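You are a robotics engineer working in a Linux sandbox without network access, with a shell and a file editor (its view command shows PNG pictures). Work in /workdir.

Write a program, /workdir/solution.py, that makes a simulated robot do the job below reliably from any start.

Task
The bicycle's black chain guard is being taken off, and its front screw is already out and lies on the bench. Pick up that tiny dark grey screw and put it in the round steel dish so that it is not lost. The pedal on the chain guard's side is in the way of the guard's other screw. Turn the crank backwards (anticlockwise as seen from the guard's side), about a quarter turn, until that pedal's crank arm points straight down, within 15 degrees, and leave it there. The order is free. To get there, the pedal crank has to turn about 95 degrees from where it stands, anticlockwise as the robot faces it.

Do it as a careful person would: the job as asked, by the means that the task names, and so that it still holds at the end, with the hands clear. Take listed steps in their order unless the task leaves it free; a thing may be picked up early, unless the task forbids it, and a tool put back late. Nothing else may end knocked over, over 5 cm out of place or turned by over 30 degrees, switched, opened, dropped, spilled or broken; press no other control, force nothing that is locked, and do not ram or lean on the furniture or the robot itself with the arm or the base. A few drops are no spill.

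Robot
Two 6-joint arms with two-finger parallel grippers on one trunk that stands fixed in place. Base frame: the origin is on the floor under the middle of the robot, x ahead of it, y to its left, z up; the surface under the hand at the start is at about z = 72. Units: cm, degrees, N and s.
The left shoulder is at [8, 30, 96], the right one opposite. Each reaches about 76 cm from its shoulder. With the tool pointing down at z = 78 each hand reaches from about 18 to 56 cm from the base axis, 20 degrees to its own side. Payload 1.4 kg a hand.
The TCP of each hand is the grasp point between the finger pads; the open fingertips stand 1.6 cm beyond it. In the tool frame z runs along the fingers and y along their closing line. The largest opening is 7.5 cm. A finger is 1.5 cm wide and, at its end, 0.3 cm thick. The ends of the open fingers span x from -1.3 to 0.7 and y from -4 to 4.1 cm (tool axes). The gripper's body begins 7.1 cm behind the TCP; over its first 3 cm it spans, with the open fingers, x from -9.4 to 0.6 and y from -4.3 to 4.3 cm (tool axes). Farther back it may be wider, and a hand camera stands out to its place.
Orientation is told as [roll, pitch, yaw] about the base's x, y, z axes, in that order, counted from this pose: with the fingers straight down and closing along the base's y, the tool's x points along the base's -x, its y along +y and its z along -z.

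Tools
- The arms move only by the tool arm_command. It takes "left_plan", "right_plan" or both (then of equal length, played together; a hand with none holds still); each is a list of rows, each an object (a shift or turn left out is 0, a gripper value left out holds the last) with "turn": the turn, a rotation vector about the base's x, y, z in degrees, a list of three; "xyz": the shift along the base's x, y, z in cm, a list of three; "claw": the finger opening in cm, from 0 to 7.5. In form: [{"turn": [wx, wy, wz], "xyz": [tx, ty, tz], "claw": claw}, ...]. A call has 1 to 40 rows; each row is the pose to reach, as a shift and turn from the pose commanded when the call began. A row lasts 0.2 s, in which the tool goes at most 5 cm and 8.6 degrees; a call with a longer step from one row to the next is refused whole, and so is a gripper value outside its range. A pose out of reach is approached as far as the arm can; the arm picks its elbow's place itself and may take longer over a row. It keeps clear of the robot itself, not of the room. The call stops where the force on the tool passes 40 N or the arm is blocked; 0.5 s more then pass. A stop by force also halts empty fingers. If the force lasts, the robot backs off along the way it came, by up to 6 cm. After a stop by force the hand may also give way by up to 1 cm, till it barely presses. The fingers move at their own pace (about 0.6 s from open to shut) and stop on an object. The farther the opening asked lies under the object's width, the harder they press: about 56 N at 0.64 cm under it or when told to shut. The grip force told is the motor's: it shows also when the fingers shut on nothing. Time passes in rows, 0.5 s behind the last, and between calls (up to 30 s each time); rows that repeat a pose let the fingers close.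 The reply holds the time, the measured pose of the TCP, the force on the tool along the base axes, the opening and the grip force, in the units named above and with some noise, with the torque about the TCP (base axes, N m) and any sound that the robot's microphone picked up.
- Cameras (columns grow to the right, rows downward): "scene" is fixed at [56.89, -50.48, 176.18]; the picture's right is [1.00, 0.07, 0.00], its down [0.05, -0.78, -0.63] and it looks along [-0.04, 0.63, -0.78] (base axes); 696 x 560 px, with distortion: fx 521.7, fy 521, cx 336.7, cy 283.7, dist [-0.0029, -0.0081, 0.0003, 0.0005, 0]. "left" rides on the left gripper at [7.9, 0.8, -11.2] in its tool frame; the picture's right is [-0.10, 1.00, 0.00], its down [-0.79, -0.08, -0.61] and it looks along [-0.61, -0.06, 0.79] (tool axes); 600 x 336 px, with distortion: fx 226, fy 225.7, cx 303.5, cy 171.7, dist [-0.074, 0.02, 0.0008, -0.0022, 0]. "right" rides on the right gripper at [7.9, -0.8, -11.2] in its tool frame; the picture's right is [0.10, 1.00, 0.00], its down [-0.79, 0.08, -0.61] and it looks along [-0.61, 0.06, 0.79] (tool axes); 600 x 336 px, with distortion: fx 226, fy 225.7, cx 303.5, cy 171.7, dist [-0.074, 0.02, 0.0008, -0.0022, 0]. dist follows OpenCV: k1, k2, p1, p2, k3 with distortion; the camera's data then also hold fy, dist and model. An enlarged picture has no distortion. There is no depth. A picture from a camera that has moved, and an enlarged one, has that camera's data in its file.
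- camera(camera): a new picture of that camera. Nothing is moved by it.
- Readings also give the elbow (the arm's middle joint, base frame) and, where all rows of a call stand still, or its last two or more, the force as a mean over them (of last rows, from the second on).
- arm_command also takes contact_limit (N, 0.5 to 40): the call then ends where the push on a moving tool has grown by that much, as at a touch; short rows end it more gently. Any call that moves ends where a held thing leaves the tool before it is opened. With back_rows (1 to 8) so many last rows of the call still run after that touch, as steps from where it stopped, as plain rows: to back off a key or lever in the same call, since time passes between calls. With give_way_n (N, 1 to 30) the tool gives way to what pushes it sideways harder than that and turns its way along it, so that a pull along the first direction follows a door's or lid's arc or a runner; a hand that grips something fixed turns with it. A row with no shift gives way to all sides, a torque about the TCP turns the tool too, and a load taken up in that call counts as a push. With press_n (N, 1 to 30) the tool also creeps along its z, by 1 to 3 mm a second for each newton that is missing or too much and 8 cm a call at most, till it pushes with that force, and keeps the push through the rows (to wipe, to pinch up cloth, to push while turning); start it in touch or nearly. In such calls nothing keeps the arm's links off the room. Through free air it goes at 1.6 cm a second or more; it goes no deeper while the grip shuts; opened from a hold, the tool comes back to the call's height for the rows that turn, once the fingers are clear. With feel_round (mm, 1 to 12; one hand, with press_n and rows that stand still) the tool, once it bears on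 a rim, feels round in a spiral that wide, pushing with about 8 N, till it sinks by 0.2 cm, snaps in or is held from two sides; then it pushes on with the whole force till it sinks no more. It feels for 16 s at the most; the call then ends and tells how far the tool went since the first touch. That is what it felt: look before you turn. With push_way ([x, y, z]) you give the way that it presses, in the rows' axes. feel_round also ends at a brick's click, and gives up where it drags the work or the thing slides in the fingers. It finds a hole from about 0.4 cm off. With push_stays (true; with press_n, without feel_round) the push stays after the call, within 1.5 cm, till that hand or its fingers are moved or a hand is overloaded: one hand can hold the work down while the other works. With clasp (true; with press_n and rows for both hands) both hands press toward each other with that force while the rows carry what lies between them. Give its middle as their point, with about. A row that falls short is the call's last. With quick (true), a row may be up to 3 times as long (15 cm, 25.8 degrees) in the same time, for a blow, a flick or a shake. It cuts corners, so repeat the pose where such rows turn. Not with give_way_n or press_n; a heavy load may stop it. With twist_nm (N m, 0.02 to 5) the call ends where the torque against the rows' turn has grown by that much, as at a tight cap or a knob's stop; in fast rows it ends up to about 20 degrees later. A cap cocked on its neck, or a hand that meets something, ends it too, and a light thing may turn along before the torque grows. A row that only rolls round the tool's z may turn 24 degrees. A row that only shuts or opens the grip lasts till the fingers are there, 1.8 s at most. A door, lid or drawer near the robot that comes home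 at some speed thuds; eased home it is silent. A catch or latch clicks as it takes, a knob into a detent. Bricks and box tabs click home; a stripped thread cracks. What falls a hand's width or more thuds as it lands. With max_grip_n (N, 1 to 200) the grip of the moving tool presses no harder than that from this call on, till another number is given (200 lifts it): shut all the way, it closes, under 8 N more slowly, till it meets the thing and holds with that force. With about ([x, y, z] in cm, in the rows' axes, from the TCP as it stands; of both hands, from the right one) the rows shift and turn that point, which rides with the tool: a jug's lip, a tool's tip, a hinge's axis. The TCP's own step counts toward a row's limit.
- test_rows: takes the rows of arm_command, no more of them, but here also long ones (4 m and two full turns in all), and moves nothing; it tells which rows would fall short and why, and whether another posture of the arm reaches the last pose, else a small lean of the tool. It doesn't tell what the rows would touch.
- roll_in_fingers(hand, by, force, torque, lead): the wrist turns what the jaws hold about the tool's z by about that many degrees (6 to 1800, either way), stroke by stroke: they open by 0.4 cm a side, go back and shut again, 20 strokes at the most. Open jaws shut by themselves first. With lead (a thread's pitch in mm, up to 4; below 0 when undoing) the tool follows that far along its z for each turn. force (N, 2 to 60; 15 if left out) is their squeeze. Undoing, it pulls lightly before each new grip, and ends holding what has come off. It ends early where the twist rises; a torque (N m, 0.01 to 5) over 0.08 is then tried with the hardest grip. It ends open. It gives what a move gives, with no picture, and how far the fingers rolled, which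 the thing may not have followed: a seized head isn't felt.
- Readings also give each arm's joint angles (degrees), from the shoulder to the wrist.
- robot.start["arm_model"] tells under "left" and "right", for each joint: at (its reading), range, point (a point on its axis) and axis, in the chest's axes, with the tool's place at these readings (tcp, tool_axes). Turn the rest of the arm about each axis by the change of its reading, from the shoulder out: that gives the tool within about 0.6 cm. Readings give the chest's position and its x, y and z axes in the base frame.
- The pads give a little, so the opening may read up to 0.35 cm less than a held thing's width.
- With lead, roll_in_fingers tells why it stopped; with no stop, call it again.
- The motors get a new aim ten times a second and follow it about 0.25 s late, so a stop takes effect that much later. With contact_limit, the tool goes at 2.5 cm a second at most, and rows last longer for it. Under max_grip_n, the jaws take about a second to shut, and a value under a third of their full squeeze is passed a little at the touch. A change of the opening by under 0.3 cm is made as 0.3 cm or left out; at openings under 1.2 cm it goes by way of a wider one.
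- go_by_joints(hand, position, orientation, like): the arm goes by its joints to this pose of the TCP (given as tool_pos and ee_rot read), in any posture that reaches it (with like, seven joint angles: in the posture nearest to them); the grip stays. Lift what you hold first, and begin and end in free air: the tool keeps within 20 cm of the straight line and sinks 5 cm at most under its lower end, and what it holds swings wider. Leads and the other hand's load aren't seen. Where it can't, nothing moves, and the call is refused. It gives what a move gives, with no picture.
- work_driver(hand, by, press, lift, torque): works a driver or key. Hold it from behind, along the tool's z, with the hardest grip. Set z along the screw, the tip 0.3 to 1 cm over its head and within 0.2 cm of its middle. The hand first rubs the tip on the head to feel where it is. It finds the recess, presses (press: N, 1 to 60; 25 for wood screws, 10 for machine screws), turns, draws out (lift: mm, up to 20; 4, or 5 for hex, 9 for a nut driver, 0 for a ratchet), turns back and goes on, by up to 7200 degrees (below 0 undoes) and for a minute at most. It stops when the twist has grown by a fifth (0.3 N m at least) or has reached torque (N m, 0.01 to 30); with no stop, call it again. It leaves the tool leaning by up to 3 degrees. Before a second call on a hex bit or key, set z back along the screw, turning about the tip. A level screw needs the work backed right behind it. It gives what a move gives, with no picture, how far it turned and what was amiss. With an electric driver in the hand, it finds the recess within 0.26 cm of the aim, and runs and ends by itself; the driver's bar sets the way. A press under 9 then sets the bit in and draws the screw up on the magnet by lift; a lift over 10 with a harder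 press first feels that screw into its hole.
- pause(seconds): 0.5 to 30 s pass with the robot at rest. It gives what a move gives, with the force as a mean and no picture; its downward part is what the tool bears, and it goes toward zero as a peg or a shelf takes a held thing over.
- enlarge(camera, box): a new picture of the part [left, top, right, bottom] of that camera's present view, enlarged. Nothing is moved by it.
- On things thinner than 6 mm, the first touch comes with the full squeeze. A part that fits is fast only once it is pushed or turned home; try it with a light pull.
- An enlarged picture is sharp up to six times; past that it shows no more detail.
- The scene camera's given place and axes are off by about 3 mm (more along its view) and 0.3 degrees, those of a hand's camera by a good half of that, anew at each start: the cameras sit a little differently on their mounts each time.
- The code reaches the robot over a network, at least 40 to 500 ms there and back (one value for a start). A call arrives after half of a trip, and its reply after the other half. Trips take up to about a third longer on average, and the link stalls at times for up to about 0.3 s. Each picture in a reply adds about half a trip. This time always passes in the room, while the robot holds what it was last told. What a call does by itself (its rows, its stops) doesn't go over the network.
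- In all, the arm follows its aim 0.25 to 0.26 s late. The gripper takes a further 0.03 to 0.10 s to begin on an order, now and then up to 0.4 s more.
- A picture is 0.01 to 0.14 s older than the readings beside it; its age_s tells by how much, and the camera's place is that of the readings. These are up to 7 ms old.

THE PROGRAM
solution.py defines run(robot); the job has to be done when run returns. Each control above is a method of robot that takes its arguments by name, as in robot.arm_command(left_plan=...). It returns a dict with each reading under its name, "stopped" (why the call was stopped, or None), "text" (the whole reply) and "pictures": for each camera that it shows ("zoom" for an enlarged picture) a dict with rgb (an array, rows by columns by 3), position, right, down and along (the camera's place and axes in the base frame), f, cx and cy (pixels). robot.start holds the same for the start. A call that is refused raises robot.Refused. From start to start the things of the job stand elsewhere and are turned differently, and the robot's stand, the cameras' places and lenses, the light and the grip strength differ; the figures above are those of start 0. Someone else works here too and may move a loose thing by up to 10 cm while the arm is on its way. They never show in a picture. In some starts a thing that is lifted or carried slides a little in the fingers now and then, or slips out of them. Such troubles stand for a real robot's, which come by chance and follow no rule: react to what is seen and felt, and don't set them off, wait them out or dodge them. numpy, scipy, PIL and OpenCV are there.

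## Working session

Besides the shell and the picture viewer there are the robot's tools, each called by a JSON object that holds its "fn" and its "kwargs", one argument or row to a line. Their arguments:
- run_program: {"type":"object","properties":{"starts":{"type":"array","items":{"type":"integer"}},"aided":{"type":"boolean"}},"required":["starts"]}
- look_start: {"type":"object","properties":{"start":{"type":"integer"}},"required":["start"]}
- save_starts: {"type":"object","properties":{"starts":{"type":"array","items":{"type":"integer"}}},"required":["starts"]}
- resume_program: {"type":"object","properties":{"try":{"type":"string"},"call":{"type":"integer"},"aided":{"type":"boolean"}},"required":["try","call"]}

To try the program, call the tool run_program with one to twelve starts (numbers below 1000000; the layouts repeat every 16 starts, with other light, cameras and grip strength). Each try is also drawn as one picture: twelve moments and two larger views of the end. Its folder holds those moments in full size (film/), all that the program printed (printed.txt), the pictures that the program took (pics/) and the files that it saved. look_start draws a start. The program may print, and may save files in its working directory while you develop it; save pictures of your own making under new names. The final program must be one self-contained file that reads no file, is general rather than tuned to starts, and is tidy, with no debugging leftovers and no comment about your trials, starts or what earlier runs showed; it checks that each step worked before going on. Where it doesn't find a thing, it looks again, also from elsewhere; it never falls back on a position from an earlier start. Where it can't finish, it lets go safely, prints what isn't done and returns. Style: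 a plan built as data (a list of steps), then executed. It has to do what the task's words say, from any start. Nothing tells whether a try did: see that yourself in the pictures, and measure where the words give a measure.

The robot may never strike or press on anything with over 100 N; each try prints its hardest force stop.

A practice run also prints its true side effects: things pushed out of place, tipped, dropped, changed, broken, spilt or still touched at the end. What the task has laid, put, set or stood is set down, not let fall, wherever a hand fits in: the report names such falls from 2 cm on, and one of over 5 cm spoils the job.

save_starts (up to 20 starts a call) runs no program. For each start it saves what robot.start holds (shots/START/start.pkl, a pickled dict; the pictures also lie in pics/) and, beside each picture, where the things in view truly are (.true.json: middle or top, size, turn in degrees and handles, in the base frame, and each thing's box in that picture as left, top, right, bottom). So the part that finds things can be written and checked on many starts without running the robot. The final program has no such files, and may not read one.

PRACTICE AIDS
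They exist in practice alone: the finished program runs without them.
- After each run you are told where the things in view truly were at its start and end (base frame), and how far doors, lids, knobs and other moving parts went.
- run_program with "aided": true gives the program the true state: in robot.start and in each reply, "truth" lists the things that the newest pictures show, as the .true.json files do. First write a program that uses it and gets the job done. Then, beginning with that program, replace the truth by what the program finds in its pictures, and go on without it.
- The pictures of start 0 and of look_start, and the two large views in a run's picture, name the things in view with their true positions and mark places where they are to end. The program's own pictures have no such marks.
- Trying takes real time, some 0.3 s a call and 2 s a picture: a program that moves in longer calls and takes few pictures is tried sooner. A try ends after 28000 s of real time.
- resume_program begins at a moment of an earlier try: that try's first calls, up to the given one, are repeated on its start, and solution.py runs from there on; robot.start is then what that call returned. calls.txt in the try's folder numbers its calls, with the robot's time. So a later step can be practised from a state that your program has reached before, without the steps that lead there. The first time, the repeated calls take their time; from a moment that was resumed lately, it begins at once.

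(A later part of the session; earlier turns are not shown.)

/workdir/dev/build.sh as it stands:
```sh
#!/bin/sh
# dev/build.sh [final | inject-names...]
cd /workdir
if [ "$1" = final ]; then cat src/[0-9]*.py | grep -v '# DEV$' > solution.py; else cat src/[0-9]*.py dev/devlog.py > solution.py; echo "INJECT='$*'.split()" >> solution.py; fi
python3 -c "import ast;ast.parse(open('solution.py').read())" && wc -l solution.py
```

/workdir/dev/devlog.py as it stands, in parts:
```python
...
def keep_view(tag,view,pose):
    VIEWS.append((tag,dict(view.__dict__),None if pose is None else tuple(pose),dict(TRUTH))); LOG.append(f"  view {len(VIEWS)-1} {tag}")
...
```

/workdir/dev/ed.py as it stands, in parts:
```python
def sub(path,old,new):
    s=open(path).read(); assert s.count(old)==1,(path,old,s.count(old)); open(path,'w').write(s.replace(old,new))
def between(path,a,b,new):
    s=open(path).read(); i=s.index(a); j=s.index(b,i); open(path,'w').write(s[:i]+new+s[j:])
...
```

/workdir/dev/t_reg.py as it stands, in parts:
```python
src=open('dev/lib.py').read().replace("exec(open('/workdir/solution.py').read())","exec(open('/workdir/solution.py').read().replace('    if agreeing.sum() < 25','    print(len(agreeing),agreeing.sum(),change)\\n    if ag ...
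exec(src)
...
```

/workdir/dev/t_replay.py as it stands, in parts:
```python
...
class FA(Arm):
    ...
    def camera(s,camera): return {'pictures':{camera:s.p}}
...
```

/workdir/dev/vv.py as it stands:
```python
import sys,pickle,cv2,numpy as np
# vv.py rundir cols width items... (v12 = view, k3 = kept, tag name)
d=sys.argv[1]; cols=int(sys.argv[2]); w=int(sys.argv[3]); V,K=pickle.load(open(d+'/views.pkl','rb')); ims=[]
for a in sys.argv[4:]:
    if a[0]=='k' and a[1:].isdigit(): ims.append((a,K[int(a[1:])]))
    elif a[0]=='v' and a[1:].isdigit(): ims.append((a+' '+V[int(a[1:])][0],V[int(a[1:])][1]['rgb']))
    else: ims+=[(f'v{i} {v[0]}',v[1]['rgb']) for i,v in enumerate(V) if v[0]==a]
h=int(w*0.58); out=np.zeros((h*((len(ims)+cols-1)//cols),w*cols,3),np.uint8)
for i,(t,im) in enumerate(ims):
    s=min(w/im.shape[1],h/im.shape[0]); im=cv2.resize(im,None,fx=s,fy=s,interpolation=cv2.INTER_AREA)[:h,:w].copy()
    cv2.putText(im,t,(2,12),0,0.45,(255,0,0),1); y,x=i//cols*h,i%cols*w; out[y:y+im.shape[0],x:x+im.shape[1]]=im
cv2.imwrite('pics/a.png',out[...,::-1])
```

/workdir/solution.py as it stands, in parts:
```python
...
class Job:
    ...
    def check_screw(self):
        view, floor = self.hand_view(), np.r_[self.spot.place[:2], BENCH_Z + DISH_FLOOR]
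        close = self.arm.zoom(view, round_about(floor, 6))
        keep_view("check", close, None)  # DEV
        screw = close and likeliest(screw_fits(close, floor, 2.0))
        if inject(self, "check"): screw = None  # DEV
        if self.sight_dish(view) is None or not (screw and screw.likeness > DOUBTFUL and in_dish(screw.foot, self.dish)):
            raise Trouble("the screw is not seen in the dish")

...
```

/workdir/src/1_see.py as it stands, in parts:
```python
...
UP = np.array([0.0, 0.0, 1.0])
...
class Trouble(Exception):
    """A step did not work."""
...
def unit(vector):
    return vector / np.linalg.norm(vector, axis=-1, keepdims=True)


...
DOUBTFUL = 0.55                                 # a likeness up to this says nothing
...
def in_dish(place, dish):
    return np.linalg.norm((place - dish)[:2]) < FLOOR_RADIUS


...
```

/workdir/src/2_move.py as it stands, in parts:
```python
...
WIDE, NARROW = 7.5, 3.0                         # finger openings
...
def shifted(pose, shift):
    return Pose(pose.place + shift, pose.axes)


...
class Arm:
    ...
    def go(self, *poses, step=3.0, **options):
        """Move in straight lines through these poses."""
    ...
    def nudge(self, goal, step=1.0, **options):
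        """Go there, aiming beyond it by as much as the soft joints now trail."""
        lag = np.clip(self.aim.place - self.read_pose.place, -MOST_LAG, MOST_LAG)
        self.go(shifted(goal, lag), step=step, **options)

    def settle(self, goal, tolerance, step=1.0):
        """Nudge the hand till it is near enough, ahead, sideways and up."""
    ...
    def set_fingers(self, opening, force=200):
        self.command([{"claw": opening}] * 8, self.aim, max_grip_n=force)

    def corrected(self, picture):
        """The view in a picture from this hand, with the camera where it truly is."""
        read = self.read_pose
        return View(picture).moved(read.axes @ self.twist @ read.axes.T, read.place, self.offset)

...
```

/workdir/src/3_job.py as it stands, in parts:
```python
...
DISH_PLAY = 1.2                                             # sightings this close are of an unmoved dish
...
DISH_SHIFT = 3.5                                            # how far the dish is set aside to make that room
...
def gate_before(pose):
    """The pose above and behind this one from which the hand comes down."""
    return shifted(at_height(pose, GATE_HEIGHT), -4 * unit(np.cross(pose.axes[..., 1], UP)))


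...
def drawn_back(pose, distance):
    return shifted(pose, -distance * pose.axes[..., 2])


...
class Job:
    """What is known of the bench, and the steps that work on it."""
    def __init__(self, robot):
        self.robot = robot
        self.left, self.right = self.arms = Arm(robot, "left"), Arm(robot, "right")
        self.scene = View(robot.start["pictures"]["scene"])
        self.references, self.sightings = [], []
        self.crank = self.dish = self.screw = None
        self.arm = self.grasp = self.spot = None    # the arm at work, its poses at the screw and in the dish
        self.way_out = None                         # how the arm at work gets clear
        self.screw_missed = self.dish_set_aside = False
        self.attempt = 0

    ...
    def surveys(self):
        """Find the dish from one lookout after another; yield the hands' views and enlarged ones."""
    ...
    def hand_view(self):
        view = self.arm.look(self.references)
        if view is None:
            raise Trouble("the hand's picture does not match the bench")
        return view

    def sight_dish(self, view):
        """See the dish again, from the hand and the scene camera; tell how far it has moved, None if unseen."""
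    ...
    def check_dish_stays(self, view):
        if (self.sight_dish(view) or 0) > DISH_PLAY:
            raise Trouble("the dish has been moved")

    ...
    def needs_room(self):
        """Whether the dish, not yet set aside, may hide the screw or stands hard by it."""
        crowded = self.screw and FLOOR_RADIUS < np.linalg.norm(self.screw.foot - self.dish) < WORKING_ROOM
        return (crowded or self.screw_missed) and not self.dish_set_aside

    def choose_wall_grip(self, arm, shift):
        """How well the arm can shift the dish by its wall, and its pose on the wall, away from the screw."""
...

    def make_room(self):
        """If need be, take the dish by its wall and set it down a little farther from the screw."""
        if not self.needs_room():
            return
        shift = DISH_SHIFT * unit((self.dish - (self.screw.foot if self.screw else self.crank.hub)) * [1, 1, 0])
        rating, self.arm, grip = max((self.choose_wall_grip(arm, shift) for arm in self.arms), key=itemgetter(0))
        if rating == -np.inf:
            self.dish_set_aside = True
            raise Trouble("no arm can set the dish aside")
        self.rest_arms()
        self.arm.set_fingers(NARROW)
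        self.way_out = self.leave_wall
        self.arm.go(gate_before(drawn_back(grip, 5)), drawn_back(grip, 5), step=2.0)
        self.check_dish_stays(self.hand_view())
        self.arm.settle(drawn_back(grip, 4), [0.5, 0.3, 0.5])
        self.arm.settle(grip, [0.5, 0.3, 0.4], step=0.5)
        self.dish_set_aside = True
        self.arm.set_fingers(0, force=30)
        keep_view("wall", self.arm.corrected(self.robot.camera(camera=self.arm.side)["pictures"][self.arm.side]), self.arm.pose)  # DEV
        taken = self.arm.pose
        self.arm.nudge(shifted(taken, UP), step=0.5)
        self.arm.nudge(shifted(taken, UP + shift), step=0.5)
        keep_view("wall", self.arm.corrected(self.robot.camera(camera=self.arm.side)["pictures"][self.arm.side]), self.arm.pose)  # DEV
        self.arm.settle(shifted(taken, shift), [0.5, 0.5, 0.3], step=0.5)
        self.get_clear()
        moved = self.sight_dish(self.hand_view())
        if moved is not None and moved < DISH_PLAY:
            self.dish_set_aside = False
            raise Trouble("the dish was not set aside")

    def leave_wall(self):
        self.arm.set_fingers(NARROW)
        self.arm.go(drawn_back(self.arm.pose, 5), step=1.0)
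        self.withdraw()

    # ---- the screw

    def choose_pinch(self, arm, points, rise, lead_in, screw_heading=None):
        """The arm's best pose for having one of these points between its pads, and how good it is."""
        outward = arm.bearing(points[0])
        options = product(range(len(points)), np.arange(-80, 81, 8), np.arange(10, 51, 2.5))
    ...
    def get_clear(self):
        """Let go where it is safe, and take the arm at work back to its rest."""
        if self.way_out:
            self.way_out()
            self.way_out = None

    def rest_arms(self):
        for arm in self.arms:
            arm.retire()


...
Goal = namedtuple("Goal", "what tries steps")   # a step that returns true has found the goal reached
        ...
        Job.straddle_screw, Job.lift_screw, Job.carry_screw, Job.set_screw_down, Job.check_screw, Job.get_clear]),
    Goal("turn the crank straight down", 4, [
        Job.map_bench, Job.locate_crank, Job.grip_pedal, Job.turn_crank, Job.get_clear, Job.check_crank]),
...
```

View /workdir/runs/021_start90052/film.png

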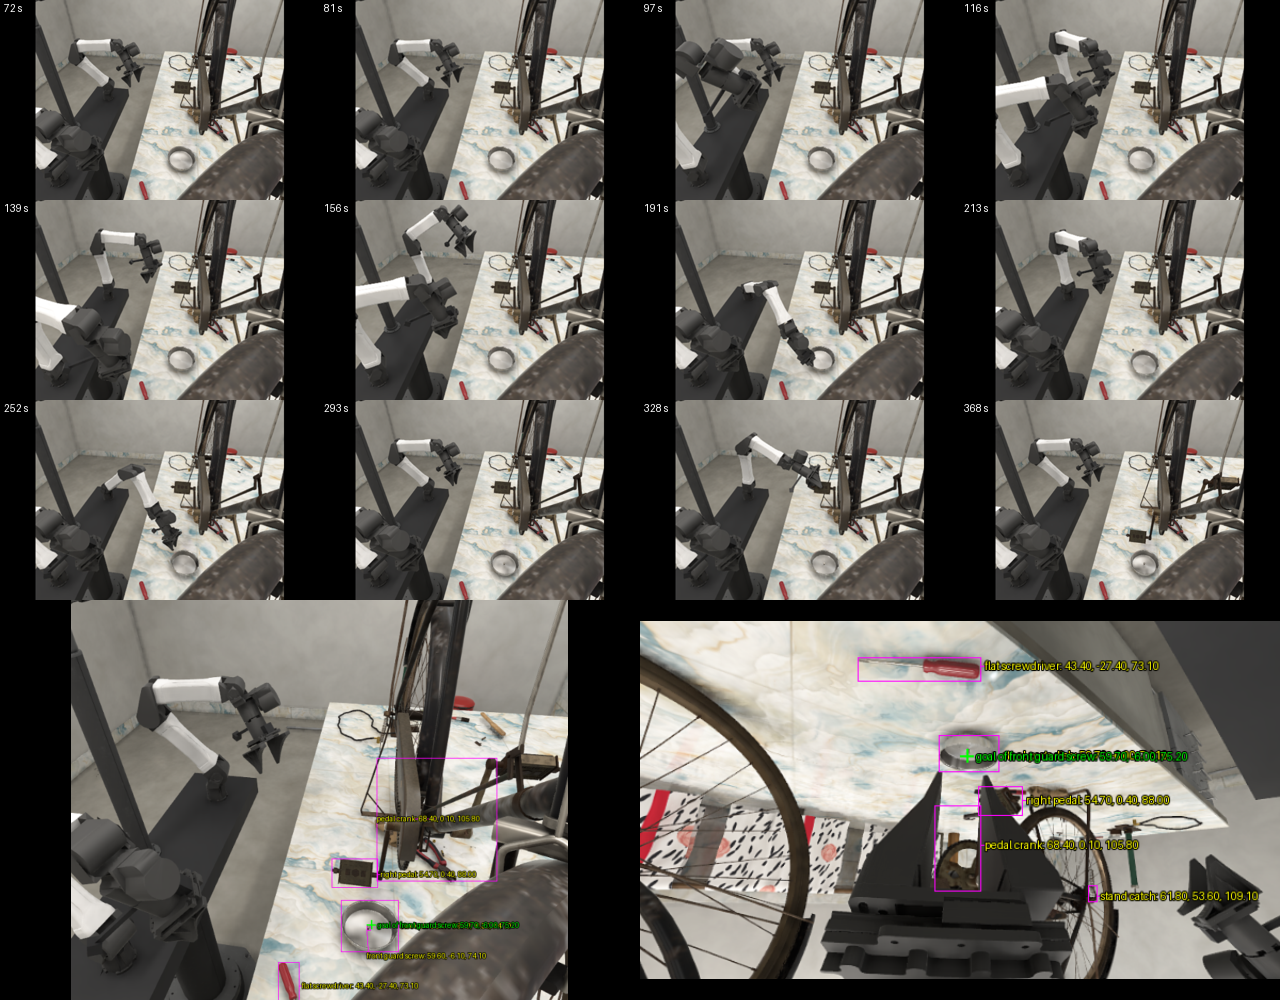

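```bash
cd /workdir && cp -r src dev/src_v5 && cat > /tmp/e.py <<'EOF'
exec(open('dev/ed.py').read())
between(J, "    def make_room(self):", "    def leave_wall(self):", '''    def make_room(self):
        """If need be, set the dish a little farther from the screw."""
        if not self.needs_room():
            return
        shift = DISH_SHIFT * unit((self.dish - (self.screw.foot if self.screw else self.crank.hub)) * [1, 1, 0])
        rating, arm, grip = max((self.choose_wall_grip(arm, shift) for arm in self.arms), key=itemgetter(0))
        if rating == -np.inf:
            self.dish_set_aside = True
            raise Trouble("no arm can set the dish aside")
        self.dish_home, self.wall_grip = self.dish, (arm, shifted(grip, -self.dish))
        self.move_dish(shift)
        self.dish_set_aside = np.linalg.norm(self.dish - self.dish_home) > DISH_PLAY
        if not self.dish_set_aside:
            raise Trouble("the dish was not set aside")

    def dish_is_home(self):
        """Whether the dish stands where it was taken from, or where someone else has put it since."""
        return self.dish_home is None or not 1 < np.linalg.norm(self.dish - self.dish_home) < DISH_SHIFT + DISH_PLAY

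    def return_dish(self):
        self.move_dish(self.dish_home - self.dish)
        if not self.dish_is_home():
            raise Trouble("the dish is not back in its place")

    def move_dish(self, shift):
        """Take the dish by its wall, draw it along by this much, and see where it is then."""
        self.arm, grip = self.wall_grip[0], shifted(self.wall_grip[1], self.dish)
        self.rest_arms()
        self.arm.set_fingers(NARROW)
        self.way_out = self.leave_wall
        self.arm.go(gate_before(drawn_back(grip, 5)), drawn_back(grip, 5), step=2.0)
        self.check_dish_stays(self.hand_view())
        self.arm.settle(drawn_back(grip, 4), [0.5, 0.3, 0.5])
        self.arm.settle(grip, [0.5, 0.3, 0.4], step=0.5)
        self.dish_set_aside = True
        self.arm.set_fingers(0, force=30)
        keep_view("wall", self.arm.corrected(self.robot.camera(camera=self.arm.side)["pictures"][self.arm.side]), self.arm.pose)  # DEV
        taken = self.arm.pose
        self.arm.nudge(shifted(taken, UP), step=0.5)
        self.arm.nudge(shifted(taken, UP + shift), step=0.5)
        keep_view("wall", self.arm.corrected(self.robot.camera(camera=self.arm.side)["pictures"][self.arm.side]), self.arm.pose)  # DEV
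        self.arm.settle(shifted(taken, shift), [0.5, 0.5, 0.3], step=0.5)
        self.get_clear()
        self.find_dish_again()

    def find_dish_again(self):
        if self.sight_dish(self.hand_view()) is None and not any(self.surveys()):
            raise Trouble("the dish was not found")

''')
sub(J, "        self.screw_missed = self.dish_set_aside = False\n", "        self.dish_home = self.wall_grip = None      # where the dish was taken from, and how\n        self.screw_missed = self.dish_set_aside = False\n")
sub(J, '''    Goal("turn the crank straight down", 4, [''', '''    Goal("put the dish back in its place", 3, [Job.dish_is_home, Job.return_dish]),
    Goal("turn the crank straight down", 4, [''')
EOF
python3 /tmp/e.py && cat dev/ed.py && dev/build.sh && grep -n "def leave_wall" -B3 -A5 src/3_job.py
```

```text
def sub(path,old,new):
    s=open(path).read(); assert s.count(old)==1,(path,old,s.count(old)); open(path,'w').write(s.replace(old,new))
def between(path,a,b,new):
    s=open(path).read(); i=s.index(a); j=s.index(b,i); open(path,'w').write(s[:i]+new+s[j:])
S,M,J='src/1_see.py','src/2_move.py','src/3_job.py'
1265 solution.py
267-        if self.sight_dish(self.hand_view()) is None and not any(self.surveys()):
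268-            raise Trouble("the dish was not found")
269-
270:    def leave_wall(self):
271-        self.arm.set_fingers(NARROW)
272-        self.arm.go(drawn_back(self.arm.pose, 5), step=1.0)
273-        self.withdraw()
274-
275-    # ---- the screw
```

```bash
cd /workdir && cat > /tmp/e.py <<'EOF'
exec(open('dev/ed.py').read())
sub(J, '''            self.dish_set_aside = True
            raise Trouble("no arm can set the dish aside")
        self.dish_home, self.wall_grip = self.dish, (arm, shifted(grip, -self.dish))
        self.move_dish(shift)
        self.dish_set_aside = np.linalg.norm(self.dish - self.dish_home) > DISH_PLAY
        if not self.dish_set_aside:
            raise Trouble("the dish was not set aside")
''', '''            self.dish_home = self.dish
            raise Trouble("no arm can set the dish aside")
        self.wall_grip = arm, shifted(grip, -self.dish)
        self.move_dish(shift)
        if self.dish_is_home():
            self.dish_home = self.wall_grip = None
            raise Trouble("the dish was not set aside")
''')
sub(J, '''        return self.dish_home is None or not 1 < np.linalg.norm(self.dish - self.dish_home) < DISH_SHIFT + DISH_PLAY
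''', '''        untouched = self.wall_grip is None or self.dish_home is None
        return untouched or not 1 < np.linalg.norm(self.dish - self.dish_home) < DISH_SHIFT + DISH_PLAY
''')
sub(J, '''        self.dish_set_aside = True
        self.arm.set_fingers(0, force=30)
''', '''        if self.dish_home is None:
            self.dish_home = self.dish
        self.arm.set_fingers(0, force=30)
''')
sub(J, "and not self.dish_set_aside", "and self.dish_home is None")
sub(J, "        self.screw_missed = self.dish_set_aside = False\n", "        self.screw_missed = False\n")
sub(J, '''        self.get_clear()
        self.find_dish_again()

    def find_dish_again(self):
        if self''', '''        self.get_clear()
        if self''')
EOF
python3 /tmp/e.py && dev/build.sh && grep -n "dish_set_aside" src/*.py
```

```text
1264 solution.py
```

{"fn": "resume_program", "kwargs": {
  "try": "runs/016_start90052",
  "call": 48,
  "aided": true
}}

```text
start 90052: the program ran to its end; ended at 487 s after 241 calls; force stops 0; side effects: none; picture: runs/022_start90052/film.png
truly, at the start (base frame, cm): front guard screw middle [53.1, 3.1, 72.7], turned 112.0 degrees; steel parts dish middle [53.3, -9.2, 74.1], turned 174.0 degrees; pedal crank middle [68.4, 0.1, 105.8], turned to 44.0 degrees (shut 0.0, open 360.0); flat screwdriver middle [43.4, -27.4, 73.1], turned -60.0 degrees; right pedal middle [54.8, 18.0, 107.1], turned to -0.0 degrees (shut 0.0, open 360.0); brown rag middle [67.2, 36.2, 73.5], its own corners [[72.3, 38.5, 72.1], [69.8, 46.2, 72.0], [65.0, 37.9, 72.1], [73.1, 31.1, 72.1]], 25% lying open; bicycle stand middle [69.9, 48.4, 88.6], turned to -0.0 degrees (shut 0.0, open 72.0); rear brake stirrup middle [69.5, 14.6, 105.3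], slid to -0.0 (shut 0.0, open 0.4); rear sprocket middle [65.2, 50.2, 111.2], turned to 105.5 degrees (shut 0.0, open 360.0); chain guard middle [64.5, 14.0, 111.3], turned -90.0 degrees; lower bell crank middle [67.2, -6.2, 110.0], turned to -0.0 degrees (shut -1.0, open 5.0); rear wheel middle [69.9, 50.1, 111.2], turned to 0.0 degrees (shut 0.0, open 360.0); pliers handle middle [78.7, 23.6, 72.9], turned to -0.0 degrees (shut -13.0, open 22.0); front wheel middle [65.3, -61.6, 106.2], turned to 0.9 degrees (shut 0.0, open 360.0)
truly, at the end (base frame, cm): front guard screw middle [57.0, -4.3, 74.1], turned 100.0 degrees; steel parts dish middle [57.2, -4.3, 74.1], turned 164.0 degrees; pedal crank middle [68.4, 0.1, 105.8], turned to -49.1 degrees (shut 0.0, open 360.0); flat screwdriver middle [43.4, -27.4, 73.1], turned -60.0 degrees; rear guard bracket middle [63.6, 24.2, 111.0], turned to -0.0 degrees (shut 0.0, open 0.0); rear guard screw middle [63.3, 23.4, 112.7], turned -90.0 degrees; right pedal middle [54.7, 0.5, 88.0], turned to 97.6 degrees (shut 0.0, open 360.0); stand catch middle [61.8, 53.6, 109.1], turned to -0.0 degrees (shut 0.0, open 90.0); chain guard middle [64.5, 13.9, 111.3], turned -90.0 degrees
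truly, parts that move: pedal crank turns from 0 (shut) to 360 (open) degrees: 44 at the start, -49.1 to 44 on the way, -49.1 at the end; right pedal turns from 0 (shut) to 360 (open) degrees: -0 at the start, -0 to 97.6 on the way, 97.6 at the end; bicycle stand turns from 0 (shut) to 72 (open) degrees: -0 at the start, -0 to -0 on the way, -0 at the end; rear brake stirrup slides from 0 (shut) to 4 (open) mm: -0 at the start, -0 to -0 on the way, -0 at the end; rear sprocket turns from 0 (shut) to 360 (open) degrees: 105.5 at the start, -117.9 to 105.5 on the way, -117.9 at the end; lower bell crank turns from -1 (shut) to 5 (open) degrees: -0 at the start, -0 to -0 on the way, -0 at the end; rear wheel turns from 0 (shut) to 360 (open) degrees: 0 at the start, 0 to 0 on the way, 0 at the end; pliers handle turns from -13 (shut) to 22 (open) degrees: -0 at the start, -0 to -0 on the way, -0 at the end
Trying to put the screw in the dish: the screw was not found.
Trying to put the dish back in its place: the dish is not back in its place.
Trying to put the dish back in its place: the dish is not back in its place.
Trying to put the dish back in its place: the dish is not back in its place.
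Not done: put the dish back in its place.
```

```bash
cd /workdir && grep -v '^fit\|  view\|^look' runs/022_start90052/log.txt | awk '/STEP make_room/{c++} c>=2' | awk '/STEP locate_screw/{p=1} /STEP dish_is_home/{p=0} !p' | awk '/STEP map_bench/{exit} {print}'; python3 dev/vv.py runs/022_start90052 4 400 wall
```

```text
STEP make_room
wall left -10 40 -1 3.13 [51.32 -8.79 75.77]
wall right -20 35 -1 3.11 [ 57.3 -11.36 75.81]
 l 166 [ 24. 30.05 100.05] toe 26.39 lag [-0. -0.05 -0.05] F [1 3 3] w 7.51  
 r 168 [ 24.07 -30.04 100.38] toe 26.72 lag [-0.07 0.04 -0.38] F [2 1 2] w 2.48  
 l 171 [ 23.99 30.1 100.01] toe 26.35 lag [ 0.01 -0.1 -0.01] F [1 2 1] w 3.03  
 l 177 [48.2 -7.49 79.9 ] toe 6.38 lag [-0.07 0.01 -0.5 ] F [-4 4 2] w 3.03  
dish 57.00 -3.80 [0.72 0.75] [0.32 0.61]
TRUTH steel parts dish error [-0.9 -0.3 -2.1] true [57.90 -3.50 74.10] 0
 l 181 [48.68 -7.36 78.49] toe 4.97 lag [ 0.03 -0.37 -0.32] F [-3 5 2] w 3.03  
 l 184 [51.36 -9.29 76.01] toe 2.50 lag [-0. 0.14 -0.56] F [-5 5 1] w 3.03  
 l 186 [51.35 -8.82 75.61] toe 2.09 lag [-0.02 0.17 -0.4 ] F [ 3 -6 -1] w 3.03  
 l 189 [51.79 -8.57 75.67] toe 2.16 lag [-0.46 -0.08 -0.46] F [0 0 0] w 0.51  
 l 191 [51.8 -8.58 75.72] toe 2.22 lag [-0.47 -0.07 0.49] F [ 6 -5 -1] w 0.51  
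 l 194 [ 52.75 -10.51 75.97] toe 2.43 lag [ 0.61 -0.96 1.19] F [-6 8 1] w 0.51  
 l 196 [ 53.78 -11.54 75.9 ] toe 2.37 lag [ 0.67 -0.67 0.96] F [-12 13 2] w 0.51  
 l 198 [ 54.16 -11.9 76.28] toe 2.76 lag [ 0.29 -0.31 0.58] F [-1 1 1] w 2.99  
 l 200 [ 50.95 -10.36 78.87] toe 5.34 lag [-0.01 -0.31 1.03] F [ 6 -5 -2] w 2.99  
 l 207 [24.06 30.12 99.7 ] toe 26.04 lag [-0.06 -0.12 0.3 ] F [ 0 -2 -3] w 2.99  
dish 58.60 -6.60 [0.55 0.8 ] [0.39 0.56]
TRUTH steel parts dish error [-0.8 -0.4 -2.1] true [59.40 -6.20 74.10] 0
STEP dish_is_home
STEP return_dish
 l 287 [23.95 30.08 99.66] toe 26.00 lag [ 0.05 -0.08 0.34] F [ 0 -1 -2] w 2.52  
 r 288 [ 24.22 -30.15 100.44] toe 26.79 lag [-0.22 0.15 -0.44] F [1 1 2] w 2.48  
 l 290 [23.97 30.03 99.7 ] toe 26.04 lag [ 0.03 -0.03 0.3 ] F [ 0 0 -1] w 2.99  
 l 297 [ 49.81 -10.33 79.87] toe 6.34 lag [-0.08 0.05 -0.47] F [-5 5 1] w 2.99  
dish 58.60 -6.60 [0.65 0.75] [0.31 0.56]
TRUTH steel parts dish error [-0.8 -0.4 -2.1] true [59.40 -6.20 74.10] 0
 l 301 [ 50.13 -10.29 78.43] toe 4.91 lag [ 0.16 -0.19 -0.23] F [-4 5 1] w 2.99  
 l 304 [ 53.09 -12.02 76.14] toe 2.63 lag [-0.01 0.24 -0.6 ] F [-6 7 1] w 2.99  
 l 307 [ 53.38 -11.72 76.29] toe 2.78 lag [-0.3 -0.06 -0.75] F [-2 2 2] w 0.48  
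 l 309 [ 53.4 -11.7 76.39] toe 2.88 lag [-0.32 -0.08 0.15] F [ 6 -6 -1] w 0.48  
 l 312 [51.28 -9.39 76.41] toe 2.90 lag [0.18 0.39 1.03] F [ 5 -6 -3] w 0.48  
 l 314 [51.32 -9.28 76.43] toe 2.91 lag [0.64 0.75 0.89] F [ 3 -7 -2] w 0.48  
 l 315 [51.42 -9.19 76.42] toe 2.90 lag [1. 1.02 0.76] F [ 0 -4 -1] w 0.48  
 l 317 [52.14 -8.31 76.41] toe 2.89 lag [0.28 0.14 0.77] F [ 3 -3 -1] w 2.99  
 l 319 [48.85 -6.74 79.01] toe 5.48 lag [ 0.07 -0.3 1.01] F [ 5 -4 -1] w 2.96  
 l 326 [24.05 30.09 99.65] toe 25.99 lag [-0.05 -0.09 0.35] F [ 0 -2 -2] w 2.96  
dish 56.20 -4.40 [0.64 0.83] [0.43 0.65]
TRUTH steel parts dish error [-0.8 -0.3 -2.1] true [57.00 -4.10 74.10] 0
TROUBLE the dish is not back in its place
STEP get_clear
STEP dish_is_home
STEP return_dish
 l 329 [24.03 30.03 99.78] toe 26.12 lag [-0.03 -0.03 0.22] F [ 0 -2 -2] w 2.96  
 r 330 [ 24.14 -30.14 100.4 ] toe 26.75 lag [-0.14 0.14 -0.4 ] F [0 1 1] w 2.48  
 l 333 [24.03 30.03 99.79] toe 26.13 lag [-0.03 -0.03 0.21] F [ 0 -3 -1] w 2.96  
 l 339 [47.35 -8.11 79.78] toe 6.26 lag [-0.01 0.04 -0.38] F [-4 4 1] w 2.96  
dish 56.20 -4.40 [0.7 0.8] [0.37 0.64]
TRUTH steel parts dish error [-0.8 -0.3 -2.1] true [57.00 -4.10 74.10] 0
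 l 343 [48.05 -8.07 78.65] toe 5.13 lag [-0.09 -0.23 -0.36] F [-4 5 2] w 2.96  
 l 346 [50.45 -9.81 75.95] toe 2.43 lag [-0.02 0.19 -0.54] F [-5 4 1] w 2.96  
 l 347 [50.63 -9.47 75.81] toe 2.29 lag [-0.13 0.27 -0.58] F [ 2 -2 1] w 2.96  
 l 350 [50.79 -9.24 75.72] toe 2.21 lag [-0.29 0.04 -0.49] F [0 0 1] w 0.44  
 l 352 [50.78 -9.26 75.77] toe 2.26 lag [-0.28 0.06 0.46] F [ 3 -3 -1] w 0.44  
 l 354 [50.98 -8.93 75.85] toe 2.33 lag [0.33 0.35 1.33] F [ 4 -3 -3] w 0.44  
 l 356 [51.06 -8.82 75.87] toe 2.34 lag [0.86 0.53 1.18] F [-3 1 -2] w 0.44  
 l 358 [51.37 -8.47 75.91] toe 2.38 lag [0.55 0.18 1.14] F [ 0 -3 -2] w 3.06  
 l 360 [48.23 -6.85 78.63] toe 5.10 lag [-0.04 -0.33 0.92] F [ 4 -4 -3] w 3.06  
 l 366 [23.97 30.01 99.54] toe 25.88 lag [ 0.03 -0.01 0.46] F [ 1 -2 -2] w 3.06  
dish 56.00 -4.40 [0.63 0.82] [0.40 0.64]
TRUTH steel parts dish error [-0.8 -0.3 -2.1] true [56.80 -4.10 74.10] 0
TROUBLE the dish is not back in its place
STEP get_clear
STEP dish_is_home
STEP return_dish
 l 370 [23.95 29.97 99.78] toe 26.13 lag [0.05 0.03 0.22] F [-1 -1 -3] w 3.06  
 r 371 [ 24.11 -30.13 100.38] toe 26.73 lag [-0.11 0.13 -0.38] F [ 1 -1 0] w 2.48  
 l 373 [23.96 29.98 99.8 ] toe 26.15 lag [0.04 0.02 0.2 ] F [-1 -1 -2] w 3.06  
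 l 380 [47.08 -8.18 79.89] toe 6.37 lag [ 0.06 0.11 -0.5 ] F [-3 5 1] w 3.06  
dish 56.00 -4.40 [0.72 0.78] [0.37 0.63]
TRUTH steel parts dish error [-0.8 -0.3 -2.1] true [56.80 -4.10 74.10] 0
 l 383 [47.78 -7.94 78.5 ] toe 4.98 lag [ 0.05 -0.29 -0.33] F [-4 5 2] w 3.06  
 l 386 [50.36 -9.81 75.97] toe 2.46 lag [ 0.01 0.14 -0.53] F [-5 5 2] w 3.06  
 l 390 [50.75 -9.5 76.17] toe 2.66 lag [-0.38 -0.17 -0.73] F [-1 2 2] w 0.27  
 l 392 [50.74 -9.49 76.24] toe 2.73 lag [-0.37 -0.18 0.2 ] F [1 2 0] w 0.27  
 l 393 [51.04 -9.13 76.27] toe 2.75 lag [0.34 0.05 1.1 ] F [-6 5 -1] w 0.27  
 l 395 [51.11 -9.02 76.48] toe 2.95 lag [0.98 0.17 0.79] F [-5 5 -1] w 0.27  
 l 397 [51.38 -8.99 76.43] toe 2.89 lag [1.17 0.26 0.53] F [-7 6 0] w 0.27  
 l 399 [52.2 -8.94 76.94] toe 3.42 lag [0.35 0.21 0.02] F [-4 4 0] w 2.99  
 l 401 [48.94 -7.34 79.59] toe 6.06 lag [ 0.04 -0.31 0.95] F [ 5 -5 -2] w 2.99  
 l 408 [24.07 30.07 99.5 ] toe 25.84 lag [-0.07 -0.07 0.5 ] F [ 0 -2 -2] w 2.99  
dish 56.40 -4.60 [0.62 0.83] [0.39 0.65]
TRUTH steel parts dish error [-0.8 -0.3 -2.1] true [57.20 -4.30 74.10] 0
TROUBLE the dish is not back in its place
STEP get_clear
```

View /workdir/pics/a.png

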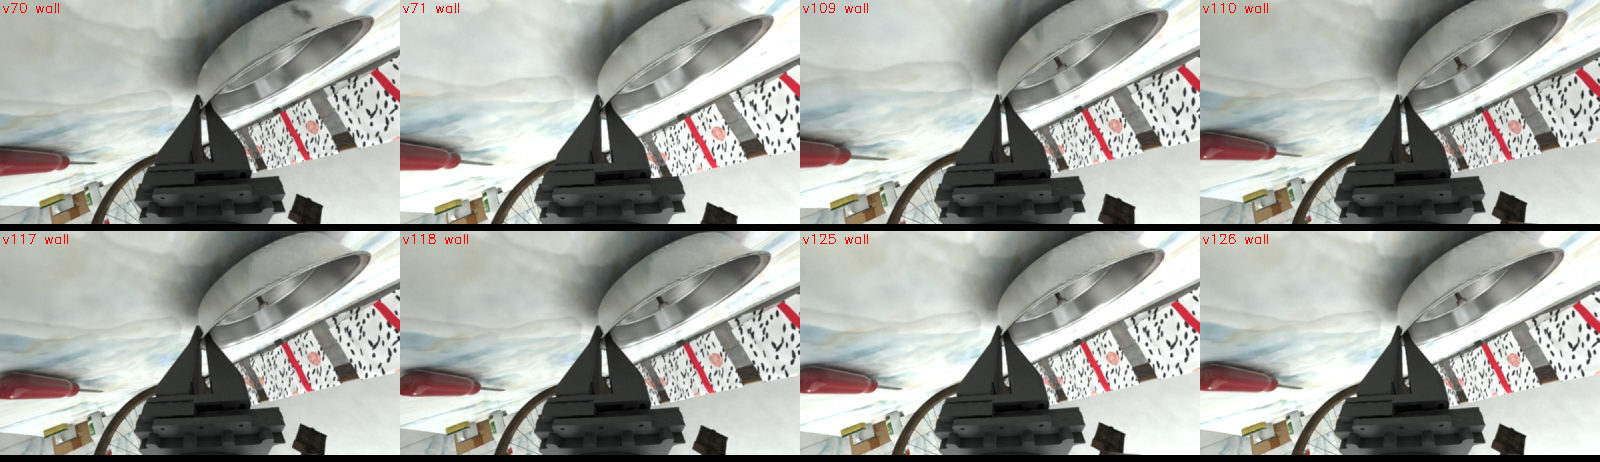

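```bash
cd /workdir && cat > /tmp/e.py <<'EOF'
exec(open('dev/ed.py').read())
sub(J, "        return untouched or not 1 < np.linalg.norm(self.dish - self.dish_home) < DISH_SHIFT + DISH_PLAY\n",
       "        return untouched or not 1.5 < np.linalg.norm(self.dish - self.dish_home) < DISH_SHIFT + DISH_PLAY\n")
EOF
python3 /tmp/e.py && dev/build.sh final && python3 - <<'EOF'
s=open('/workdir/solution.py').read()
import re
for m in re.finditer(r'\n{4,}',s): print(s[:m.start()].count('\n')+1, repr(s[m.start()-60:m.end()+60]))
print(max(map(len,s.split('\n'))), [i+1 for i,l in enumerate(s.split('\n')) if len(l)>120])
EOF
tail -c 200 src/1_see.py | cat -A | tail -4; head -3 src/2_move.py | cat -A; tail -c 200 src/2_move.py | cat -A | tail -4; head -3 src/3_job.py | cat -A; python3 -m pyflakes solution.py 2>&1 | head
```

```text
1182 solution.py
492 'ort(support)[-2:].min() > 6 and support.sum() > 22 else None\n\n\n\n# ----------------------------------------------------------'
121 [1073]
 = [rivals[index] for index in order], scores[:, order[0]]$
    log("crank", rivals[0], support)  # DEV$
    return Crank(rivals[0]) if np.sort(support)[-2:].min() > 6 and support.sum() > 22 else None$
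$
$
$
# ---------------------------------------------------------------- the hands$
om > 0.4) & (elbow > 14) & (wrist < 95)).all(0)$
    comfort = np.sqrt(np.clip(room.min(0) / 2.5, 0, 1)) + np.sqrt(np.clip((elbow[-1] - 14) / 30, 0, 1))$
    return np.where(feasible, comfort, -np.inf)$
$
$
# ---------------------------------------------------------------- the job's steps$
python3.13: No module named pyflakes
```

```bash
cd /workdir && python3 - <<'EOF'
s=open('src/1_see.py').read().rstrip('\n')+'\n'; open('src/1_see.py','w').write(s)
exec(open('dev/ed.py').read())
sub(J, '''        if self.sight_dish(view) is None or not (screw and screw.likeness > DOUBTFUL and in_dish(screw.foot, self.dish)):
''', '''        seen = screw and screw.likeness > DOUBTFUL and self.sight_dish(view) is not None
        if not (seen and in_dish(screw.foot, self.dish)):
''')
EOF
dev/build.sh final; awk 'length>120' solution.py; cat dev/devlog.py | sed -n 1,200p | grep -n "def inject" -A32; dev/build.sh lift
```

```text
1182 solution.py
35:def inject(job,where):
36-    if INJECT and INJECT[0]==where:
37-        INJECT.pop(0); log("INJECT",where)
38-        if where in('lift','carry'):
39-            job.arm.set_fingers(2.0); job.arm.set_fingers(0,force=7)
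40-        return True
1264 solution.py
```

{"fn": "run_program", "kwargs": {
  "starts": [5,11,13,2],
  "aided": true
}}

```text
start 5: the program ran to its end; ended at 248 s after 167 calls; force stops 0; side effects: none; picture: runs/023_start5/film.png
truly, at the start (base frame, cm): front guard screw middle [55.5, 3.3, 72.7], turned -138.0 degrees; steel parts dish middle [49.5, -16.0, 74.1], turned -63.0 degrees; pedal crank middle [68.4, -4.9, 105.8], turned to 44.0 degrees (shut 0.0, open 360.0); flat screwdriver middle [43.4, -37.9, 73.1], turned -60.0 degrees; right pedal middle [54.8, 13.0, 107.1], turned to -0.0 degrees (shut 0.0, open 360.0); brown rag middle [67.2, 31.2, 73.5], its own corners [[72.3, 33.5, 72.1], [69.8, 41.2, 72.0], [65.0, 32.9, 72.1], [73.1, 26.1, 72.1]], 25% lying open; bicycle stand middle [69.9, 43.4, 88.6], turned to -0.0 degrees (shut 0.0, open 72.0); stand catch middle [61.8, 48.6, 109.1], turned to -0.0 degrees (shut 0.0, open 90.0); rear sprocket middle [65.2, 45.2, 111.2], turned to 105.5 degrees (shut 0.0, open 360.0); rear wheel middle [69.9, 45.1, 111.2], turned to 0.0 degrees (shut 0.0, open 360.0); chain guard middle [64.5, 9.0, 111.3], turned -90.0 degrees; pliers handle middle [78.7, 18.6, 72.9], turned to -0.0 degrees (shut -13.0, open 22.0)
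truly, at the end (base frame, cm): front guard screw middle [49.5, -15.9, 73.8], turned -129.0 degrees; steel parts dish middle [49.5, -16.0, 74.1], turned -63.0 degrees; pedal crank middle [68.4, -4.9, 105.8], turned to -50.4 degrees (shut 0.0, open 360.0); flat screwdriver middle [43.4, -37.9, 73.1], turned -60.0 degrees; right pedal middle [54.7, -4.8, 88.0], turned to 98.3 degrees (shut 0.0, open 360.0); rear guard bracket middle [63.6, 19.2, 111.0], turned to -0.0 degrees (shut 0.0, open 0.0); rear guard screw middle [63.3, 18.4, 112.7], turned -90.0 degrees; stand catch middle [61.8, 48.6, 109.2], turned to -0.0 degrees (shut 0.0, open 90.0)
truly, parts that move: pedal crank turns from 0 (shut) to 360 (open) degrees: 44 at the start, -50.4 to 44 on the way, -50.4 at the end; right pedal turns from 0 (shut) to 360 (open) degrees: -0 at the start, -1.4 to 98.3 on the way, 98.3 at the end; bicycle stand turns from 0 (shut) to 72 (open) degrees: -0 at the start, -0 to -0 on the way, -0 at the end; stand catch turns from 0 (shut) to 90 (open) degrees: -0 at the start, -0 to -0 on the way, -0 at the end; rear sprocket turns from 0 (shut) to 360 (open) degrees: 105.5 at the start, -120.9 to 105.5 on the way, -120.9 at the end; rear wheel turns from 0 (shut) to 360 (open) degrees: 0 at the start, 0 to 0.6 on the way, 0.6 at the end; pliers handle turns from -13 (shut) to 22 (open) degrees: -0 at the start, -0 to -0 on the way, -0 at the end; front guard bracket turns from 0 (shut) to 0 (open) degrees: -0 at the start, -0 to -0 on the way, -0 at the end
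Trying to put the screw in the dish: the fingers do not hold the screw.
The screw is in the dish and the crank points down.

start 11: the program ran to its end; ended at 287 s after 157 calls; force stops 0; side effects: none; picture: runs/023_start11/film.png
truly, at the start (base frame, cm): front guard screw middle [54.7, 4.5, 72.7], turned 103.0 degrees; steel parts dish middle [53.2, -11.9, 74.1], turned -150.0 degrees; pedal crank middle [68.4, -4.9, 105.8], turned to 44.0 degrees (shut 0.0, open 360.0); flat screwdriver middle [43.4, -33.5, 73.1], turned -60.0 degrees; right pedal middle [54.8, 13.0, 107.1], turned to -0.0 degrees (shut 0.0, open 360.0); brown rag middle [67.2, 31.2, 73.5], its own corners [[72.3, 33.5, 72.1], [69.8, 41.2, 72.0], [65.0, 32.9, 72.1], [73.1, 26.1, 72.1]], 25% lying open; bicycle stand middle [69.9, 43.4, 88.6], turned to -0.0 degrees (shut 0.0, open 72.0); rear sprocket middle [65.2, 45.2, 111.2], turned to 105.5 degrees (shut 0.0, open 360.0); lower bell crank middle [67.2, -11.2, 110.0], turned to -0.0 degrees (shut -1.0, open 5.0); rear brake stirrup middle [69.5, 9.6, 105.3], slid to -0.0 (shut 0.0, open 0.4); rear wheel middle [69.9, 45.1, 111.2], turned to 0.0 degrees (shut 0.0, open 360.0); chain guard middle [64.5, 9.0, 111.3], turned -90.0 degrees; pliers handle middle [78.7, 18.6, 72.9], turned to -0.0 degrees (shut -13.0, open 22.0)
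truly, at the end (base frame, cm): front guard screw middle [53.2, -11.3, 73.8], turned 19.0 degrees; steel parts dish middle [53.2, -11.9, 74.1], turned -150.0 degrees; pedal crank middle [68.4, -4.9, 105.8], turned to -50.1 degrees (shut 0.0, open 360.0); flat screwdriver middle [43.4, -33.5, 73.1], turned -60.0 degrees; right pedal middle [54.7, -4.8, 88.0], turned to 93.8 degrees (shut 0.0, open 360.0); rear guard bracket middle [63.6, 19.2, 111.0], turned to -0.0 degrees (shut 0.0, open 0.0); rear guard screw middle [63.3, 18.4, 112.7], turned -90.0 degrees; stand catch middle [61.8, 48.6, 109.2], turned to -0.0 degrees (shut 0.0, open 90.0); rear sprocket middle [65.2, 45.2, 111.2], turned to -120.3 degrees (shut 0.0, open 360.0)
truly, parts that move: pedal crank turns from 0 (shut) to 360 (open) degrees: 44 at the start, -50.1 to 44 on the way, -50.1 at the end; right pedal turns from 0 (shut) to 360 (open) degrees: -0 at the start, -1.4 to 94 on the way, 93.8 at the end; bicycle stand turns from 0 (shut) to 72 (open) degrees: -0 at the start, -0 to -0 on the way, -0 at the end; rear sprocket turns from 0 (shut) to 360 (open) degrees: 105.5 at the start, -120.3 to 105.5 on the way, -120.3 at the end; lower bell crank turns from -1 (shut) to 5 (open) degrees: -0 at the start, -0 to -0 on the way, -0 at the end; rear brake stirrup slides from 0 (shut) to 4 (open) mm: -0 at the start, -0 to -0 on the way, -0 at the end; rear wheel turns from 0 (shut) to 360 (open) degrees: 0 at the start, 0 to 0.1 on the way, 0.1 at the end; pliers handle turns from -13 (shut) to 22 (open) degrees: -0 at the start, -0 to -0 on the way, -0 at the end
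Trying to put the screw in the dish: the fingers do not hold the screw.
The screw is in the dish and the crank points down.

start 13: the program ran to its end; ended at 461 s after 299 calls; force stops 0; side effects: front guard screw was let fall 4 cm into its place; picture: runs/023_start13/film.png
truly, at the start (base frame, cm): front guard screw middle [66.7, -3.3, 72.7], turned -139.0 degrees; steel parts dish middle [53.0, -23.9, 74.1], turned -168.0 degrees; pedal crank middle [73.4, -4.9, 105.8], turned to 44.0 degrees (shut 0.0, open 360.0); flat screwdriver middle [59.0, -47.6, 73.1], turned -60.0 degrees; right pedal middle [59.8, 13.0, 107.1], turned to -0.0 degrees (shut 0.0, open 360.0); brown rag middle [72.2, 31.2, 73.5], its own corners [[77.3, 33.5, 72.1], [74.8, 41.2, 72.0], [70.0, 32.9, 72.1], [78.1, 26.1, 72.1]], 25% lying open; bicycle stand middle [74.9, 43.4, 88.6], turned to -0.0 degrees (shut 0.0, open 72.0); rear sprocket middle [70.2, 45.2, 111.2], turned to 105.5 degrees (shut 0.0, open 360.0); lower bell crank middle [72.2, -11.2, 110.0], turned to -0.0 degrees (shut -1.0, open 5.0); rear brake stirrup middle [74.5, 9.6, 105.3], slid to -0.0 (shut 0.0, open 0.4); rear wheel middle [74.9, 45.1, 111.2], turned to 0.0 degrees (shut 0.0, open 360.0)
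truly, at the end (base frame, cm): steel parts dish middle [53.0, -23.9, 74.1], turned -168.0 degrees; pedal crank middle [73.4, -4.9, 105.8], turned to -51.0 degrees (shut 0.0, open 360.0); flat screwdriver middle [59.0, -47.6, 73.1], turned -60.0 degrees; right pedal middle [59.7, -5.0, 88.0], turned to 94.7 degrees (shut 0.0, open 360.0)
truly, parts that move: pedal crank turns from 0 (shut) to 360 (open) degrees: 44 at the start, -51 to 44 on the way, -51 at the end; right pedal turns from 0 (shut) to 360 (open) degrees: -0 at the start, -0 to 94.7 on the way, 94.7 at the end; bicycle stand turns from 0 (shut) to 72 (open) degrees: -0 at the start, -0 to -0 on the way, -0 at the end; rear sprocket turns from 0 (shut) to 360 (open) degrees: 105.5 at the start, -122.4 to 105.5 on the way, -122.4 at the end; lower bell crank turns from -1 (shut) to 5 (open) degrees: -0 at the start, -0 to -0 on the way, -0 at the end; rear brake stirrup slides from 0 (shut) to 4 (open) mm: -0 at the start, -0 to -0 on the way, -0 at the end; rear wheel turns from 0 (shut) to 360 (open) degrees: 0 at the start, 0 to 0 on the way, 0 at the end; rear guard bracket turns from 0 (shut) to 0 (open) degrees: -0 at the start, -0 to -0 on the way, -0 at the end
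Trying to put the screw in the dish: the fingers do not hold the screw.
Trying to put the screw in the dish: no arm reaches the screw.
Trying to put the screw in the dish: no arm reaches the screw.
Trying to put the screw in the dish: no arm reaches the screw.
Trying to put the screw in the dish: no arm reaches the screw.
Trying to put the screw in the dish: no arm reaches the screw.
Trying to put the screw in the dish: no arm reaches the screw.
Trying to put the screw in the dish: no arm reaches the screw.
Not done: put the screw in the dish.

start 2: the program ran to its end; ended at 237 s after 158 calls; force stops 0; side effects: none; picture: runs/023_start2/film.png
truly, at the start (base frame, cm): front guard screw middle [63.6, -6.9, 72.7], turned 121.0 degrees; steel parts dish middle [70.2, -21.1, 74.1], turned 10.0 degrees; pedal crank middle [78.4, 0.1, 105.8], turned to 44.0 degrees (shut 0.0, open 360.0); flat screwdriver middle [65.7, -42.6, 73.1], turned -60.0 degrees; right pedal middle [64.8, 18.0, 107.1], turned to -0.0 degrees (shut 0.0, open 360.0); brown rag middle [77.2, 36.2, 73.5], its own corners [[82.3, 38.5, 72.1], [79.8, 46.2, 72.0], [75.0, 37.9, 72.1], [83.1, 31.1, 72.1]], 25% lying open; rear guard bracket middle [73.6, 24.2, 111.0], turned to -0.0 degrees (shut 0.0, open 0.0); rear guard screw middle [73.3, 23.4, 112.7], turned -90.0 degrees; bicycle stand middle [79.9, 48.4, 88.6], turned to -0.0 degrees (shut 0.0, open 72.0); stand catch middle [71.8, 53.6, 109.1], turned to -0.0 degrees (shut 0.0, open 90.0)
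truly, at the end (base frame, cm): front guard screw middle [70.2, -20.9, 73.8], turned 106.0 degrees; steel parts dish middle [70.2, -21.1, 74.1], turned 10.0 degrees; pedal crank middle [78.4, 0.1, 105.8], turned to -49.3 degrees (shut 0.0, open 360.0)
truly, parts that move: pedal crank turns from 0 (shut) to 360 (open) degrees: 44 at the start, -49.3 to 44 on the way, -49.3 at the end; right pedal turns from 0 (shut) to 360 (open) degrees: -0 at the start, -0.4 to 94.1 on the way, 94.1 at the end; rear guard bracket turns from 0 (shut) to 0 (open) degrees: -0 at the start, -0 to -0 on the way, -0 at the end; bicycle stand turns from 0 (shut) to 72 (open) degrees: -0 at the start, -0 to -0 on the way, -0 at the end; stand catch turns from 0 (shut) to 90 (open) degrees: -0 at the start, -0 to -0 on the way, -0 at the end; rear brake stirrup slides from 0 (shut) to 4 (open) mm: -0 at the start, -0 to -0 on the way, -0 at the end; left pedal turns from 0 (shut) to 360 (open) degrees: -0 at the start, -0 to -0 on the way, -0 at the end; pliers handle turns from -13 (shut) to 22 (open) degrees: -0 at the start, -0 to -0 on the way, -0 at the end
Trying to put the screw in the dish: the fingers do not hold the screw.
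The screw is in the dish and the crank points down.
```

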